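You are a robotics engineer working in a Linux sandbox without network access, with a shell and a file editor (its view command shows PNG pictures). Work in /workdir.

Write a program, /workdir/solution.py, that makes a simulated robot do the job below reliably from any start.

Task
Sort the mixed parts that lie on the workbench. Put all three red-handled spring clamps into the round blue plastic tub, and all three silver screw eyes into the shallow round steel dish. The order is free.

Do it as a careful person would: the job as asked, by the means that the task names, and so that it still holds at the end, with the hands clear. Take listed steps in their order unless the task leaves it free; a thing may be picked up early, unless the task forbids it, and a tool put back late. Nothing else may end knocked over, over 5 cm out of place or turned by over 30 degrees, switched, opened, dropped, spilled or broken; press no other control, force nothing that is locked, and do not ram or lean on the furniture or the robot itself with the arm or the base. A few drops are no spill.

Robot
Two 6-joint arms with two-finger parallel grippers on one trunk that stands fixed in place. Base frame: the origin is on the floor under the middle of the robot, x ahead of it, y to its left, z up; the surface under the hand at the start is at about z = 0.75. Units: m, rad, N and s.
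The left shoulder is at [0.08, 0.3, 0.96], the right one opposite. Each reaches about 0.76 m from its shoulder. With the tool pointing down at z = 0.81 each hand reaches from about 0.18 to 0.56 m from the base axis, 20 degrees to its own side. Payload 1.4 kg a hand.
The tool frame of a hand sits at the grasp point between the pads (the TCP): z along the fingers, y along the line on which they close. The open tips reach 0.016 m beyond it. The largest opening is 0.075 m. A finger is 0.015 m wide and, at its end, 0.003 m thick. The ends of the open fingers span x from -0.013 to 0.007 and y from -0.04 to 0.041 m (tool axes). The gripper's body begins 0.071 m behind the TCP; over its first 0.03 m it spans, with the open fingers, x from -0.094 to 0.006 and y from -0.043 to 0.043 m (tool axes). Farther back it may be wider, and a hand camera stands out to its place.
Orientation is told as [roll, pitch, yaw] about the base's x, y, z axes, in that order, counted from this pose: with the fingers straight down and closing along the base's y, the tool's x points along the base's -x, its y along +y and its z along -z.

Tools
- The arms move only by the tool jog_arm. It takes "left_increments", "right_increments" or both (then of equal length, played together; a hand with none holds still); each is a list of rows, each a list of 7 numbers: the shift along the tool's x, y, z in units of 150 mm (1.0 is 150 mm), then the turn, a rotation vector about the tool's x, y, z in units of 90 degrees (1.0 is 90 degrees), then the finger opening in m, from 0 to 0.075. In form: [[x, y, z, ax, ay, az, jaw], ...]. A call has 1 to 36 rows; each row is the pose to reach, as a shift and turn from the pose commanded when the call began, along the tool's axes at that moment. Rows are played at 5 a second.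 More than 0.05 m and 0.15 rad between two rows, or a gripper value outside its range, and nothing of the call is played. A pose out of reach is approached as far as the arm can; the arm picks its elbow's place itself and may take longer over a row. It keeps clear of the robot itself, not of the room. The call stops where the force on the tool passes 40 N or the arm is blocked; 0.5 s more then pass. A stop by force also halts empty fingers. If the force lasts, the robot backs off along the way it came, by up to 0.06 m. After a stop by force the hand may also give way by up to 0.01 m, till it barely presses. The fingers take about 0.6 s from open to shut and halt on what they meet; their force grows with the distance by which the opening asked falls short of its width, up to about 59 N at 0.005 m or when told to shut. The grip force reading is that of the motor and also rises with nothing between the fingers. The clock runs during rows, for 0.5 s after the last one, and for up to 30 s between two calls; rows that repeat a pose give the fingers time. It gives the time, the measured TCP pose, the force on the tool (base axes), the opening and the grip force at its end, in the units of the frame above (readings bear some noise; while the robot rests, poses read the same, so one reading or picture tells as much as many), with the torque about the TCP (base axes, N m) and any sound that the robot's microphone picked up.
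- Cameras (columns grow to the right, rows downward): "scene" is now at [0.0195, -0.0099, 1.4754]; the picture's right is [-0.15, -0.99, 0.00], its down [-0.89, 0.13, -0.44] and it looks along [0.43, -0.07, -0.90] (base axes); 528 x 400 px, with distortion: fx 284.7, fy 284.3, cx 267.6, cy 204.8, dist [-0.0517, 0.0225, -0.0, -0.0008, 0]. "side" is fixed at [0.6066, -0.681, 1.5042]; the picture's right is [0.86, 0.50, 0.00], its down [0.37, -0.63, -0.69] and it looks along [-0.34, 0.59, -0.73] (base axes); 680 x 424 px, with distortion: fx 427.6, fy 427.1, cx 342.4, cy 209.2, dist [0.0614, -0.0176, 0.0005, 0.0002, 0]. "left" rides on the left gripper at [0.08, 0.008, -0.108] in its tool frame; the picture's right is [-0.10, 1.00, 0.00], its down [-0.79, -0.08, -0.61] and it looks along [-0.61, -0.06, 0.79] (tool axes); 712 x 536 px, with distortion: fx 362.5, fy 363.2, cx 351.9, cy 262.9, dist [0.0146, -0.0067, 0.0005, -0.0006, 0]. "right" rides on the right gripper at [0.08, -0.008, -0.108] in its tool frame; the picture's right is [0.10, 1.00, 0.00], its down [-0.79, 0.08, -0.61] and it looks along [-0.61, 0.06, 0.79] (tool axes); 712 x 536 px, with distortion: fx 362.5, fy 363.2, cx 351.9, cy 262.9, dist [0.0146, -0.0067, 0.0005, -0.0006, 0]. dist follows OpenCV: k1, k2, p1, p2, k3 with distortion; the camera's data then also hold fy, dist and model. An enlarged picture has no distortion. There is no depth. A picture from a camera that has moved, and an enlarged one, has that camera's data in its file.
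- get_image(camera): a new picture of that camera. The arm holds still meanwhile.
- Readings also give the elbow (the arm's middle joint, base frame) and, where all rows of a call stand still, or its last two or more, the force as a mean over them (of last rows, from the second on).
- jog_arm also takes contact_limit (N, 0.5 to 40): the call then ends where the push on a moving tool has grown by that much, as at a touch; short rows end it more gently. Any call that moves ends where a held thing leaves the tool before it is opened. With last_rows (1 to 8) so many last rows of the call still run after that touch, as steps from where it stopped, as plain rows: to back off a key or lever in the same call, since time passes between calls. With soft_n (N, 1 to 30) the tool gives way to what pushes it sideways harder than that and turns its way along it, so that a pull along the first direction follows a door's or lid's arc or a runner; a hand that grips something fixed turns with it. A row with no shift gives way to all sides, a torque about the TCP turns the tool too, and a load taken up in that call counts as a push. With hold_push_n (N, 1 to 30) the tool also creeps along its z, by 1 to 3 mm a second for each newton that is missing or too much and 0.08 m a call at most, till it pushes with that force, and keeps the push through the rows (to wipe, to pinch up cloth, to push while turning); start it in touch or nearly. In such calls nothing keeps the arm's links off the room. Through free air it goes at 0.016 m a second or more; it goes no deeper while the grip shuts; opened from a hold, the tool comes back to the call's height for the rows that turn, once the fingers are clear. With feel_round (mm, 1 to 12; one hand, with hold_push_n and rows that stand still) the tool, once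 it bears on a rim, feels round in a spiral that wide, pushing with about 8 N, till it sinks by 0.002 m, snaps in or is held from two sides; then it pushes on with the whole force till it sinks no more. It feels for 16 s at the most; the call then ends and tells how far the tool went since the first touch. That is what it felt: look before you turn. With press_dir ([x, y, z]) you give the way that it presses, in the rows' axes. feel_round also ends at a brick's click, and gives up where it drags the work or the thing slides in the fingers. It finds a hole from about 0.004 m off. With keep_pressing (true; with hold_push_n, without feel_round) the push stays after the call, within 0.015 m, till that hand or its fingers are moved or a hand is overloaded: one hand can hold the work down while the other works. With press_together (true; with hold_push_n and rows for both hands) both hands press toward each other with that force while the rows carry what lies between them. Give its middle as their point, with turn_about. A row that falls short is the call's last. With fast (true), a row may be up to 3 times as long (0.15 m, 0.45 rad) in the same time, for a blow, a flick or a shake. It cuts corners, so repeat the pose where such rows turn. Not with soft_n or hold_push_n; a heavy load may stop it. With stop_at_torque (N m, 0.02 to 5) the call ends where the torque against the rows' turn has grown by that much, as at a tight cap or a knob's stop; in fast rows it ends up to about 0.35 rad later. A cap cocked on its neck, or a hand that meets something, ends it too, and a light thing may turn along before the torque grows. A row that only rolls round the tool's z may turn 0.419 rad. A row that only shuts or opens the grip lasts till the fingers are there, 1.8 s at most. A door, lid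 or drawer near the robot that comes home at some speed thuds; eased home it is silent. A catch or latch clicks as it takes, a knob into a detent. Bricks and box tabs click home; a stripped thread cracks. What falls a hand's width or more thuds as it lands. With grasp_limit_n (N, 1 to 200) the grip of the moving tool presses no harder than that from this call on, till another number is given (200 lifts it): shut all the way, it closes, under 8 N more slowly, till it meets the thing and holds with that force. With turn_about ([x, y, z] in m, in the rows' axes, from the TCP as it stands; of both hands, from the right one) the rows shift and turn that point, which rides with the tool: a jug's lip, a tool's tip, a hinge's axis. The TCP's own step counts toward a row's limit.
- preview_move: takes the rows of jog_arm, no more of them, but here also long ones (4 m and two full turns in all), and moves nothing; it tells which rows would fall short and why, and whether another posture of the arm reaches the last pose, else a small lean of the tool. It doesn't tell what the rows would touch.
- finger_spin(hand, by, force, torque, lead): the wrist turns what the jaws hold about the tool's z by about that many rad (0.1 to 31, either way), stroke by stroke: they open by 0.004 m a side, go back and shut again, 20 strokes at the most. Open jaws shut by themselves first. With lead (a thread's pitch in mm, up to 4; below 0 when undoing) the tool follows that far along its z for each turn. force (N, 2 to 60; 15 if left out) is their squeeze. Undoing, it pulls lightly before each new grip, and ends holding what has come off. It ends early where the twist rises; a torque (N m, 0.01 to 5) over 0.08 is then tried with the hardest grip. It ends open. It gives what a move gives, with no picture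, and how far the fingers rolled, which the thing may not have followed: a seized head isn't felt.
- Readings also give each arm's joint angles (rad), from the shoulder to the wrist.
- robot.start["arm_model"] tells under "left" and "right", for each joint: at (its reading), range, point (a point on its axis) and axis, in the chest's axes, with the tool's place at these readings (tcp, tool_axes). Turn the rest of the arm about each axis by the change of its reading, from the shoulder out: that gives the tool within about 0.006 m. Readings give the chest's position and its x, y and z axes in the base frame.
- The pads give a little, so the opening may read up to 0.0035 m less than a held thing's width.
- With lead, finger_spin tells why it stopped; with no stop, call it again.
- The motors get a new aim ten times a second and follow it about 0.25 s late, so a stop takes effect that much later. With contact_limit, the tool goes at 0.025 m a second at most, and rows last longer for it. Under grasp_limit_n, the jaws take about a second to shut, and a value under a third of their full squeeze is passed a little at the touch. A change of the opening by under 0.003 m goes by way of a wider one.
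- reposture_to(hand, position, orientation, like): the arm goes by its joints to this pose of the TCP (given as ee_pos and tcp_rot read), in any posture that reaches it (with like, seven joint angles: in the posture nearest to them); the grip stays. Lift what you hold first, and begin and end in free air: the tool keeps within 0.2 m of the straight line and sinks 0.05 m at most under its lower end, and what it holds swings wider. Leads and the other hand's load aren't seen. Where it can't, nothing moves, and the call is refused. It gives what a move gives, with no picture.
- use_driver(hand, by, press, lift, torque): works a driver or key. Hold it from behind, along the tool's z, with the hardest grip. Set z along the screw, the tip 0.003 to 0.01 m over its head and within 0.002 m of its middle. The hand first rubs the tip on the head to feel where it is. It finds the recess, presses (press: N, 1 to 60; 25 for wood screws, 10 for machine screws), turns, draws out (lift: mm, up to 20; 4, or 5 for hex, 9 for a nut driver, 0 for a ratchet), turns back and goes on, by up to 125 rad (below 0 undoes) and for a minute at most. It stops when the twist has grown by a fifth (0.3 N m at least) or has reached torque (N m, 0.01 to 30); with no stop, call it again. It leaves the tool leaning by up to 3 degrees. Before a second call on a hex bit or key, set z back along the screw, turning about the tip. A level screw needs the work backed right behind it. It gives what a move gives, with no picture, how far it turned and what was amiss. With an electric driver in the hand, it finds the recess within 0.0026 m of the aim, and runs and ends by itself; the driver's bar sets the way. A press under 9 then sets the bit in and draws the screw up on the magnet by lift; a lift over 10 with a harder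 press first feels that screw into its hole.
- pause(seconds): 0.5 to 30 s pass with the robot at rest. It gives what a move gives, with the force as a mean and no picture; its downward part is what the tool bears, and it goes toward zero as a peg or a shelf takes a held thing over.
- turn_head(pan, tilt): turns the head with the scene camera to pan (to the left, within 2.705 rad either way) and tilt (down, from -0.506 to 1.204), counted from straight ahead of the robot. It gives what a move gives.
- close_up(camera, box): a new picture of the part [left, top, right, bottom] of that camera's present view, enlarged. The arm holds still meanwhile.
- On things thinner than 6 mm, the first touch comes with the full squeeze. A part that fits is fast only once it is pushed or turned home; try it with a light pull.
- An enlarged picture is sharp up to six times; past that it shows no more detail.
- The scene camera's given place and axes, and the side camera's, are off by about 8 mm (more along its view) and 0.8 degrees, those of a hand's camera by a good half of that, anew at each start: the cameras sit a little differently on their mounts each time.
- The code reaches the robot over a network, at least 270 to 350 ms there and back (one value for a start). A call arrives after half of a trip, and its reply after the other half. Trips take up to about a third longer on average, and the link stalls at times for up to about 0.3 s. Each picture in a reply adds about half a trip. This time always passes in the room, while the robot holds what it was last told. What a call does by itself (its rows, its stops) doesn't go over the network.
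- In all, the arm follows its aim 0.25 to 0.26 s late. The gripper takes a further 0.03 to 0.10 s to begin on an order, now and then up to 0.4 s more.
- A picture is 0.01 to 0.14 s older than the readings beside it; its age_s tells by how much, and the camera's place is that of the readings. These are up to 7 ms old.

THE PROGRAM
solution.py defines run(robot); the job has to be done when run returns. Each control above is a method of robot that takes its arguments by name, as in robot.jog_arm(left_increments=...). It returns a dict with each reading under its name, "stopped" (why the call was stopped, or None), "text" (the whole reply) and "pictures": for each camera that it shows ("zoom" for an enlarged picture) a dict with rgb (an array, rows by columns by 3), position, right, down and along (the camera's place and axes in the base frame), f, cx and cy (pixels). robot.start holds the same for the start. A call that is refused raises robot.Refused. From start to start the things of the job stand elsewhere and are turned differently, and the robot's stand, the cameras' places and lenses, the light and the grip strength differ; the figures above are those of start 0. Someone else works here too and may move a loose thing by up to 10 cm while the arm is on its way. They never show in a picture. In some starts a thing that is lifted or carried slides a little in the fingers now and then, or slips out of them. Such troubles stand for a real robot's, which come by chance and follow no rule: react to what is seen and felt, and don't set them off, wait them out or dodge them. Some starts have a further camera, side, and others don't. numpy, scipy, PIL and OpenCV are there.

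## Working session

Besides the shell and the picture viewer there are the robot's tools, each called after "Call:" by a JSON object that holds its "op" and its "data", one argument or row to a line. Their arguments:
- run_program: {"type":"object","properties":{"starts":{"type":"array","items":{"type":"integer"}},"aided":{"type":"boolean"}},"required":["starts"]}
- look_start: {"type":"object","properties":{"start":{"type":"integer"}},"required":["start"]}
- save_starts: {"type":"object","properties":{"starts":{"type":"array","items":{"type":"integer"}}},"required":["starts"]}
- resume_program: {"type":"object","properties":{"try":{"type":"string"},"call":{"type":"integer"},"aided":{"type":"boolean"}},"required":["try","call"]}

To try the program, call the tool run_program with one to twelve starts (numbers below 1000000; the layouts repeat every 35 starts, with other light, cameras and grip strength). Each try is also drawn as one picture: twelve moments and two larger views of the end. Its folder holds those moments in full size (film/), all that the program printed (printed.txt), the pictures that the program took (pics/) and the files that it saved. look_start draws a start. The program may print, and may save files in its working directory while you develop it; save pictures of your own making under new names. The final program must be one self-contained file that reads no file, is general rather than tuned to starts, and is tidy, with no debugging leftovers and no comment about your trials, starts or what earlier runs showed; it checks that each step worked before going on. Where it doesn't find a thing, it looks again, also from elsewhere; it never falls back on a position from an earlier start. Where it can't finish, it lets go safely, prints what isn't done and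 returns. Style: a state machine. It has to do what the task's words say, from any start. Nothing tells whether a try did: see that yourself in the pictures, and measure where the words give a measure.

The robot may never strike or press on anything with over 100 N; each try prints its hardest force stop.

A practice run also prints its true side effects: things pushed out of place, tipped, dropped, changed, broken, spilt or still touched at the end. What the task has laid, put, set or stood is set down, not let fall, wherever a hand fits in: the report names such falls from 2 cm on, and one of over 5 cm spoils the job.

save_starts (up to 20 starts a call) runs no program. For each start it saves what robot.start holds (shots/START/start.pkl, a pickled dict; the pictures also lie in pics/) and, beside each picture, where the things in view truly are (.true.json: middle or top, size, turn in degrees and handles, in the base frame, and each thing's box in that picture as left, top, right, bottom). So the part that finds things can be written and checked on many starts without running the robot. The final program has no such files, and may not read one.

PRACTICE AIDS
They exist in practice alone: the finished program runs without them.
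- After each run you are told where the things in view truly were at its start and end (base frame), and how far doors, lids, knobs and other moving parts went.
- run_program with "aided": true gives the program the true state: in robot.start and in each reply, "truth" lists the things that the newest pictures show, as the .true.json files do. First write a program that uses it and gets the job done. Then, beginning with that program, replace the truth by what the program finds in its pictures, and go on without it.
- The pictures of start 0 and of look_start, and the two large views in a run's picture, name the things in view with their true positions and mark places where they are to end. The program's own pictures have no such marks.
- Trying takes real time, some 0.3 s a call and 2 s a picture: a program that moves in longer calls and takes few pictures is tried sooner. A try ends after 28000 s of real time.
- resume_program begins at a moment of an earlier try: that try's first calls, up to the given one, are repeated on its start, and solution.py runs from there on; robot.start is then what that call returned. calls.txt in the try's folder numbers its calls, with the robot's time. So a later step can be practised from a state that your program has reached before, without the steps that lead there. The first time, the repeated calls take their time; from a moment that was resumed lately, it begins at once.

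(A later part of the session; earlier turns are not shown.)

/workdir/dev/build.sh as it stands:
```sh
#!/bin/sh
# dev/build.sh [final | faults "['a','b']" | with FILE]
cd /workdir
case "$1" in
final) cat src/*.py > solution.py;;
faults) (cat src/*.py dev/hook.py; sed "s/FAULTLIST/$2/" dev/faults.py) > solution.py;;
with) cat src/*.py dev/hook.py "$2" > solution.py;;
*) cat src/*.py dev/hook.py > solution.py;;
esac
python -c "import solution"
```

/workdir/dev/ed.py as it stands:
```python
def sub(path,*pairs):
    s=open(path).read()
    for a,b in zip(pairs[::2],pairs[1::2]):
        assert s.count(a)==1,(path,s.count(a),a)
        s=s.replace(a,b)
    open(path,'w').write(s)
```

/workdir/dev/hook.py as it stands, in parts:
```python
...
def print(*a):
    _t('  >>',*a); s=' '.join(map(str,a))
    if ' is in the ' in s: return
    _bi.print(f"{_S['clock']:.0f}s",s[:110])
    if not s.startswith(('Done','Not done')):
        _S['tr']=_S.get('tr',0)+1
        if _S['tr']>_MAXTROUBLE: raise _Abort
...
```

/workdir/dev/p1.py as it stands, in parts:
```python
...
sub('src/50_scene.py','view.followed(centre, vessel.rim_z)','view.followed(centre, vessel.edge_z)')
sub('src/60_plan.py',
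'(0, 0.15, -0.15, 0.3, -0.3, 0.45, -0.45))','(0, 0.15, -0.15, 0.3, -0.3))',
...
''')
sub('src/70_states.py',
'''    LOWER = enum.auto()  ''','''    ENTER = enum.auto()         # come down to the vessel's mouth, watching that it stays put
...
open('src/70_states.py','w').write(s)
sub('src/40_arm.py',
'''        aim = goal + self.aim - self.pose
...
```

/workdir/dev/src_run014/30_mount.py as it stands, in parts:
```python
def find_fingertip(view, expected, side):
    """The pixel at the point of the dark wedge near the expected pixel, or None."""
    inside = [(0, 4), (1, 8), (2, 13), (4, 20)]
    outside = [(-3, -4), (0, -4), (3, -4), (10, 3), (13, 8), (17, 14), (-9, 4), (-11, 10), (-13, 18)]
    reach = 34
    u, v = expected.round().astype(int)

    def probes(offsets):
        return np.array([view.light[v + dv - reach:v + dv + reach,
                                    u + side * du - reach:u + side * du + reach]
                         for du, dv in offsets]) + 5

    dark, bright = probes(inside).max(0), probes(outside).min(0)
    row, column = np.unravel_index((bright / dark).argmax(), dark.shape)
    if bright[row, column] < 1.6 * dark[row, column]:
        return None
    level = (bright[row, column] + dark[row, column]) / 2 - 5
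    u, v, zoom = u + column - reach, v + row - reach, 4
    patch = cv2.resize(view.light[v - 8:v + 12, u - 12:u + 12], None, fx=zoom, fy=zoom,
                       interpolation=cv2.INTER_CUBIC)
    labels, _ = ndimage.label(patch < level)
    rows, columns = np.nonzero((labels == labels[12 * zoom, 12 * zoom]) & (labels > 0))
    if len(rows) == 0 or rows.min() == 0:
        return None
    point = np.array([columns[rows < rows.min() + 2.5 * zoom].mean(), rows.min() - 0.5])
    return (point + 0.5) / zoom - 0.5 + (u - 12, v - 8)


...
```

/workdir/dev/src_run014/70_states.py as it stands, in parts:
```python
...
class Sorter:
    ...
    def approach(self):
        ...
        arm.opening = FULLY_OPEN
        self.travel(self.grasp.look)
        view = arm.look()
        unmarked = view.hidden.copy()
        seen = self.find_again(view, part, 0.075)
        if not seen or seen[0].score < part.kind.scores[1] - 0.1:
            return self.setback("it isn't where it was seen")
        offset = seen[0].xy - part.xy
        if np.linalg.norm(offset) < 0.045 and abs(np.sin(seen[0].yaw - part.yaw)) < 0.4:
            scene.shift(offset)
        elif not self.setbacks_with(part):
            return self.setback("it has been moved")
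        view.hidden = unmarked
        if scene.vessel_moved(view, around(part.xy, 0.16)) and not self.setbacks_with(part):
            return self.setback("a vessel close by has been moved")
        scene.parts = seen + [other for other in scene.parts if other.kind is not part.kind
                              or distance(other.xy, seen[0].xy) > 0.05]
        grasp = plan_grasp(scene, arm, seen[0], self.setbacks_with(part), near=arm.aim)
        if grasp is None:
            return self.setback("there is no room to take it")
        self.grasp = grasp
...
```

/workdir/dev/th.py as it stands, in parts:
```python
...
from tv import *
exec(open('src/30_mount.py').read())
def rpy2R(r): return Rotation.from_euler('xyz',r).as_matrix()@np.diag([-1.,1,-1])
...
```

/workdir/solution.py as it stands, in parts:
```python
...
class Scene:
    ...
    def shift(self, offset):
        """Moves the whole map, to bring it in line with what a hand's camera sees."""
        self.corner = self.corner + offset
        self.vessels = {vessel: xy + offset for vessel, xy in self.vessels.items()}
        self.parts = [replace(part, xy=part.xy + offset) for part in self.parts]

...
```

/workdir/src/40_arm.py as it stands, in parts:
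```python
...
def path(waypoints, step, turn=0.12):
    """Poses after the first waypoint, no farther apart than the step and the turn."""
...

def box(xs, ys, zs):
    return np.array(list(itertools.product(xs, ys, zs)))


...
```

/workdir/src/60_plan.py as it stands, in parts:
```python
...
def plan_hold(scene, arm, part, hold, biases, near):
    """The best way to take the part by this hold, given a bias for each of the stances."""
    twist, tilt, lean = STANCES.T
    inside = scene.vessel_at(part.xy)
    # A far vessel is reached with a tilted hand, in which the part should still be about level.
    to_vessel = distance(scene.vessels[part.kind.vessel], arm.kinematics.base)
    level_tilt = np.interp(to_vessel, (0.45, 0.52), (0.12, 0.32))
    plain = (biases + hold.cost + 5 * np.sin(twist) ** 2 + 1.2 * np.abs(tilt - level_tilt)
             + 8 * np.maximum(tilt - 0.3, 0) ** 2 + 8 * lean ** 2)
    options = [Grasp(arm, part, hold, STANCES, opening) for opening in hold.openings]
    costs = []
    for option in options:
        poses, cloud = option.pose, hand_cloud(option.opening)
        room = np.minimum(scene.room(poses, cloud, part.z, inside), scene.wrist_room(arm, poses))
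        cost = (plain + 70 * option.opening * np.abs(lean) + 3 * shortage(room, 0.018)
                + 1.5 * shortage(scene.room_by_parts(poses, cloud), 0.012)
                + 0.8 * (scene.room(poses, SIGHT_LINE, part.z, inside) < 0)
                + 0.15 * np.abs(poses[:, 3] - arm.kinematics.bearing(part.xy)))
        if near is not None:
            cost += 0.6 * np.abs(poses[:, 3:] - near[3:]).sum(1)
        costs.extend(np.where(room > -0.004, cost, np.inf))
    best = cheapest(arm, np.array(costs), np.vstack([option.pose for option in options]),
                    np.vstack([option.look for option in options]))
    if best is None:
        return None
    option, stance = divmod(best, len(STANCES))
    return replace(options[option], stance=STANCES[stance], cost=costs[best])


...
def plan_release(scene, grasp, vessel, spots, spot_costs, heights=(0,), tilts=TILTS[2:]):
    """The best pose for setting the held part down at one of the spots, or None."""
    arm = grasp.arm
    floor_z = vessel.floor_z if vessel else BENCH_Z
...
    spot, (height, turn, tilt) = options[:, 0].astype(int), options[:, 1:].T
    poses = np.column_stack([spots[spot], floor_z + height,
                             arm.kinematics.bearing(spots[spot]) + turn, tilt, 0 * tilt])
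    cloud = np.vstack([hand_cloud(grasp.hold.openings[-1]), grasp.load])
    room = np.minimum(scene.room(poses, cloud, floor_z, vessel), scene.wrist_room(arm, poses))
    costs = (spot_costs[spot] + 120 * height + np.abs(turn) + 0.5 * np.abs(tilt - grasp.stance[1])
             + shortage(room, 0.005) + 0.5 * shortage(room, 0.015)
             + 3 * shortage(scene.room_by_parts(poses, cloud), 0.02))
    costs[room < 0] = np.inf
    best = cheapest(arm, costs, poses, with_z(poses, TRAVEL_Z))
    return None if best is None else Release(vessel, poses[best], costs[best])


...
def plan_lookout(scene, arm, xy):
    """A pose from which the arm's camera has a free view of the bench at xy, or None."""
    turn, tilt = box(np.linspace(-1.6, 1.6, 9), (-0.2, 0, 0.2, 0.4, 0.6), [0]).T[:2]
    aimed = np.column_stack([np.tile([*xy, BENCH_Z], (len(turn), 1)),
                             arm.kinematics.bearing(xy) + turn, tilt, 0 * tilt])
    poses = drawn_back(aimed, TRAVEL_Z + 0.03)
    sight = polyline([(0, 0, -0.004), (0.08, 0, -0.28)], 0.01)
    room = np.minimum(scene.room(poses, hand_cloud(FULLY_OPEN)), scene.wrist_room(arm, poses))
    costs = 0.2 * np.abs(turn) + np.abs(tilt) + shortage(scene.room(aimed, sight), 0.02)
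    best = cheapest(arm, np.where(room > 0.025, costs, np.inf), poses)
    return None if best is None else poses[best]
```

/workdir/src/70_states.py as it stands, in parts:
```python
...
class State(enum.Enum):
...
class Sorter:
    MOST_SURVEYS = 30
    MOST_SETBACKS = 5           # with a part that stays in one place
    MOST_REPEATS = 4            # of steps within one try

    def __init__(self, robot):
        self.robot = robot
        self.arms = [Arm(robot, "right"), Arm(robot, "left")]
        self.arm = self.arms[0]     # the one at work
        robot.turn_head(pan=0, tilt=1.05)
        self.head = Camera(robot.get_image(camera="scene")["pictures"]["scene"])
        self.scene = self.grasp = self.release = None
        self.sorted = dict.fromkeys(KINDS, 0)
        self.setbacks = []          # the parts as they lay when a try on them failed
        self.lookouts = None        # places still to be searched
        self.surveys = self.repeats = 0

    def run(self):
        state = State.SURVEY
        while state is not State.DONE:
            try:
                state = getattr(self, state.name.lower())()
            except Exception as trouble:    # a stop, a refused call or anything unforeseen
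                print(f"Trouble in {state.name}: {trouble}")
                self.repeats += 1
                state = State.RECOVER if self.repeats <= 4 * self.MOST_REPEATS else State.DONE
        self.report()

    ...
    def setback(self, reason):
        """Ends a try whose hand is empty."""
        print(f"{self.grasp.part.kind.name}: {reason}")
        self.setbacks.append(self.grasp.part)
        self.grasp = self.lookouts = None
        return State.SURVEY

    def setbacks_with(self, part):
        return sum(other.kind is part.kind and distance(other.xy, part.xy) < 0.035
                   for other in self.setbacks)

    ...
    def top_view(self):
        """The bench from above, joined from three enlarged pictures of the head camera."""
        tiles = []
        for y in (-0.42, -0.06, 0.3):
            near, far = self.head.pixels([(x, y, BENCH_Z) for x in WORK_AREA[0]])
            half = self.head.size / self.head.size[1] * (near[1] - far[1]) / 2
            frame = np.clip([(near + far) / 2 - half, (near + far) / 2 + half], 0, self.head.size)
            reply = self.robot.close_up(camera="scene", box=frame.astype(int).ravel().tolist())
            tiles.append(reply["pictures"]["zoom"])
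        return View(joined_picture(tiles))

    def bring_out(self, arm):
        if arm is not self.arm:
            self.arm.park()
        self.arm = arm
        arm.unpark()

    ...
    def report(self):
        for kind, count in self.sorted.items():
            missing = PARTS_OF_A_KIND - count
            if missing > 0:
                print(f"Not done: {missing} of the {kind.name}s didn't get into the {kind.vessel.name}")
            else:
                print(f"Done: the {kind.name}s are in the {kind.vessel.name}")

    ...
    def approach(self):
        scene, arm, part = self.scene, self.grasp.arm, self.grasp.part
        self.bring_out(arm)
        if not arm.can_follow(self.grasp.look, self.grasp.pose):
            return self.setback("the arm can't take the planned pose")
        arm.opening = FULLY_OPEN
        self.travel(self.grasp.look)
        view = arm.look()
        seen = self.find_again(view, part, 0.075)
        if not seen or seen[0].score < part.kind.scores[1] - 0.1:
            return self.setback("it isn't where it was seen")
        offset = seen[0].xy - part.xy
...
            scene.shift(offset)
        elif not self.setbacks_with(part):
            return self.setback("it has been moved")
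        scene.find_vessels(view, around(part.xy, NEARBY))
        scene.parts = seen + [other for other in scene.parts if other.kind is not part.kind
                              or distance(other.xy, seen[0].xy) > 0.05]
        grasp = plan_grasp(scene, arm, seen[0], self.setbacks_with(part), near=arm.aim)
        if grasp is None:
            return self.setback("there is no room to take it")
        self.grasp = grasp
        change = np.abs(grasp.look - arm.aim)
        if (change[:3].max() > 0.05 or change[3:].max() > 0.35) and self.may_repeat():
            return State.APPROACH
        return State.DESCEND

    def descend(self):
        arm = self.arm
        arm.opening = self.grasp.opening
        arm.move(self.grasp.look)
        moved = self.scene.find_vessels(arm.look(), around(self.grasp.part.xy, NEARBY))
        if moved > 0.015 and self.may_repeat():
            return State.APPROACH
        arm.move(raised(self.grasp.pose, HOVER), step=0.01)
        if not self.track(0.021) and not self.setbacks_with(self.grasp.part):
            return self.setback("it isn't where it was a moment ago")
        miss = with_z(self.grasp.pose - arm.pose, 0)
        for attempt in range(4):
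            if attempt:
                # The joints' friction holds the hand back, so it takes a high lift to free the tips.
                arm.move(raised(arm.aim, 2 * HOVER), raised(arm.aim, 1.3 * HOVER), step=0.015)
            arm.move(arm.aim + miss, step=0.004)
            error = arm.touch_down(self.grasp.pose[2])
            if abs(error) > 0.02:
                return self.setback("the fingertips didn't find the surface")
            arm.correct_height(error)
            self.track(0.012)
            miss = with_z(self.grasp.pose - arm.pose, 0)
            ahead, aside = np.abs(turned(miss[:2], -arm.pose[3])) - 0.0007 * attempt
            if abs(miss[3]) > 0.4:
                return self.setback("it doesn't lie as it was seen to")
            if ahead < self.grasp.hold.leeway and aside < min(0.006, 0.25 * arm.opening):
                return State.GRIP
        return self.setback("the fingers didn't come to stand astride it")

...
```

```bash
cd /workdir; cat > /tmp/e8.py <<'EOF'
import sys; sys.path.insert(0,'dev')
from ed import sub
sub('src/60_plan.py','''    plain = (biases + hold.cost + 5 * np.sin(twist) ** 2 + 1.2 * np.abs(tilt - level_tilt)
             + 8 * np.maximum(tilt - 0.3, 0) ** 2 + 8 * lean ** 2)
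''','''    # Fingers that are much tilted and also askew can squeeze a part out from between them.
    askew, overtilt = np.abs(np.sin(twist)), np.maximum(np.abs(tilt - 0.12) - 0.22, 0)
    plain = (biases + hold.cost + 1.2 * np.abs(tilt - level_tilt) + 8 * lean ** 2
             + 5 * askew ** 2 + 20 * overtilt ** 2 + 30 * overtilt * askew)
''',
'''    options = np.array(list(itertools.product(range(len(spots)), heights, (0, 0.6, -0.6), tilts)))
''','''    options = box(range(len(spots)), heights, (0, 0.6, -0.6), tilts)
''')
sub('src/40_arm.py','''def box(xs, ys, zs):
    return np.array(list(itertools.product(xs, ys, zs)))
''','''def box(*choices):
    """Rows with all combinations of the choices."""
    return np.array(list(itertools.product(*choices)))
''')
sub('src/60_plan.py',"box(np.linspace(-1.6, 1.6, 9), (-0.2, 0, 0.2, 0.4, 0.6), [0]).T[:2]","box(np.linspace(-1.6, 1.6, 9), (-0.2, 0, 0.2, 0.4, 0.6)).T")
sub('src/70_states.py',
'''            tiles.append(reply["pictures"]["zoom"])
''','''            tiles.append({**reply["pictures"]["zoom"], "position": self.head.origin})
''',
'''        if np.linalg.norm(offset) < 0.045 and abs(np.sin(seen[0].yaw - part.yaw)) < 0.4:
            scene.shift(offset)
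        elif not self.setbacks_with(part):
            return self.setback("it has been moved")
''' if 0 else '''        if np.linalg.norm(offset) < 0.035 and abs(np.sin(seen[0].yaw - part.yaw)) < 0.4:
            scene.shift(offset)
        elif not self.setbacks_with(part):
            return self.setback("it has been moved")
''','''        lies_alike = abs(np.sin(seen[0].yaw - part.yaw)) < 0.4
        if not (self.setbacks_with(part) or (lies_alike and np.linalg.norm(offset) < 0.045)):
            return self.setback("it seems to have been moved")
        if lies_alike:
            self.align_map(offset)
''',
'''    def bring_out(self, arm):''','''    def align_map(self, offset):
        """Takes in that a hand's camera sees a thing this far from where the map has it."""
        self.scene.shift(offset)
        if not self.repeats:
            self.alignments += 1
            self.head.origin[:2] += offset / self.alignments

    def bring_out(self, arm):''',
'self.surveys = self.repeats = 0','self.surveys = self.alignments = self.repeats = 0',
'''        state = State.SURVEY
        while state is not State.DONE:
            try:
''','''        state = State.SURVEY
        for _ in range(self.MOST_STEPS):
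            if state is State.DONE:
                break
            try:
''',
'    MOST_SURVEYS = 30\n','    MOST_STEPS = 1000\n    MOST_SURVEYS = 30\n',
'''                print(f"Not done: {missing} of the {kind.name}s didn't get into the {kind.vessel.name}")
''','''                print(f"Not done: {missing} of the {kind.name}s wasn't seen to be set down "
                      f"in the {kind.vessel.name}")
''',
"                # The joints' friction holds the hand back, so it takes a high lift to free the tips.\n",
"                # The joints' friction holds the hand back, so freeing the tips takes a high lift.\n")
sub('src/30_mount.py',"""    outside = [(-3, -4), (0, -4), (3, -4), (10, 3), (13, 8), (17, 14), (-9, 4), (-11, 10), (-13, 18)]
""","""    outside = [(-3, -4), (0, -4), (3, -4), (10, 3), (13, 8), (17, 14), (-9, 4), (-11, 10),
               (-13, 18)]
""")
EOF
python /tmp/e8.py; dev/build.sh final; awk 'length>100{print FILENAME":"FNR": "length}' src/*.py; python -m pyflakes solution.py 2>&1 | head; python dev/t9.py 1 6 14 5 17 | grep amp | cut -c1-110
```

```text
python3.13: No module named pyflakes
   amp [ 594. -414.] 0.73 r h2 [ 0.    0.46 -0.15] o0.019 c2.6 rel -4 z778 t0.34 c3.5 1.0s
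   amp [ 527. -313.] 0.66 r h0 [3.14 0.34 0.  ] o0.05 c0.1 rel 18 z772 t0.46 c2.8 0.3s
   amp [ 486. -102.] 0.63 r h0 [ 0.   -0.1  -0.15] o0.05 c1.4 rel 18 z772 t0.46 c2.9 1.1s
   amp [ 452. -243.] 0.75 r h0 [-0.25  0.1   0.15] o0.04 c1.9 rel 12 z772 t0.34 c2.6 1.8s
   amp [ 394. -306.] 0.72 r h0 [0.  0.1 0. ] o0.05 c0.2 rel 12 z772 t0.34 c2.6 0.4s
   amp [419.   3.] 0.43 r h2 [3.14 0.1  0.15] o0.019 c2.7 rel 8 z772 t0.34 c2.5 1.7s
   amp [ 513. -365.] 0.85 r h0 [0.  0.1 0. ] o0.05 c0.1 rel 12 z772 t0.34 c2.6 0.6s
   amp [ 403. -271.] 0.85 r h0 [0.  0.1 0. ] o0.05 c0.3 rel 12 z772 t0.34 c2.6 1.5s
   amp [ 333. -219.] 0.76 r h0 [3.14 0.34 0.15] o0.04 c1.1 rel 12 z772 t0.34 c2.5 1.5s
   amp [ 363. -388.] 0.85 r h0 [2.89 0.22 0.  ] o0.05 c0.6 rel 12 z772 t0.34 c2.5 0.3s
   amp [ 310. -296.] 0.64 r h0 [2.89 0.1  0.  ] o0.04 c1.4 rel 12 z772 t0.34 c2.6 1.5s
   amp [ 436. -490.] 0.54 r h0 [0.   0.34 0.15] o0.05 c1.1 rel 12 z772 t0.34 c2.5 0.4s
   amp [ 333. -342.] 0.83 r h0 [3.14 0.1  0.  ] o0.05 c0.3 rel 12 z772 t0.34 c2.6 0.3s
   amp [ 388. -343.] 0.81 r h0 [0.  0.1 0. ] o0.05 c0.3 rel 12 z772 t0.34 c2.6 0.4s
   amp [ 540. -444.] 0.70 r h1 [3.14 0.46 0.  ] o0.02 c3.6 rel -4 z778 t0.34 c3.5 0.8s
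```

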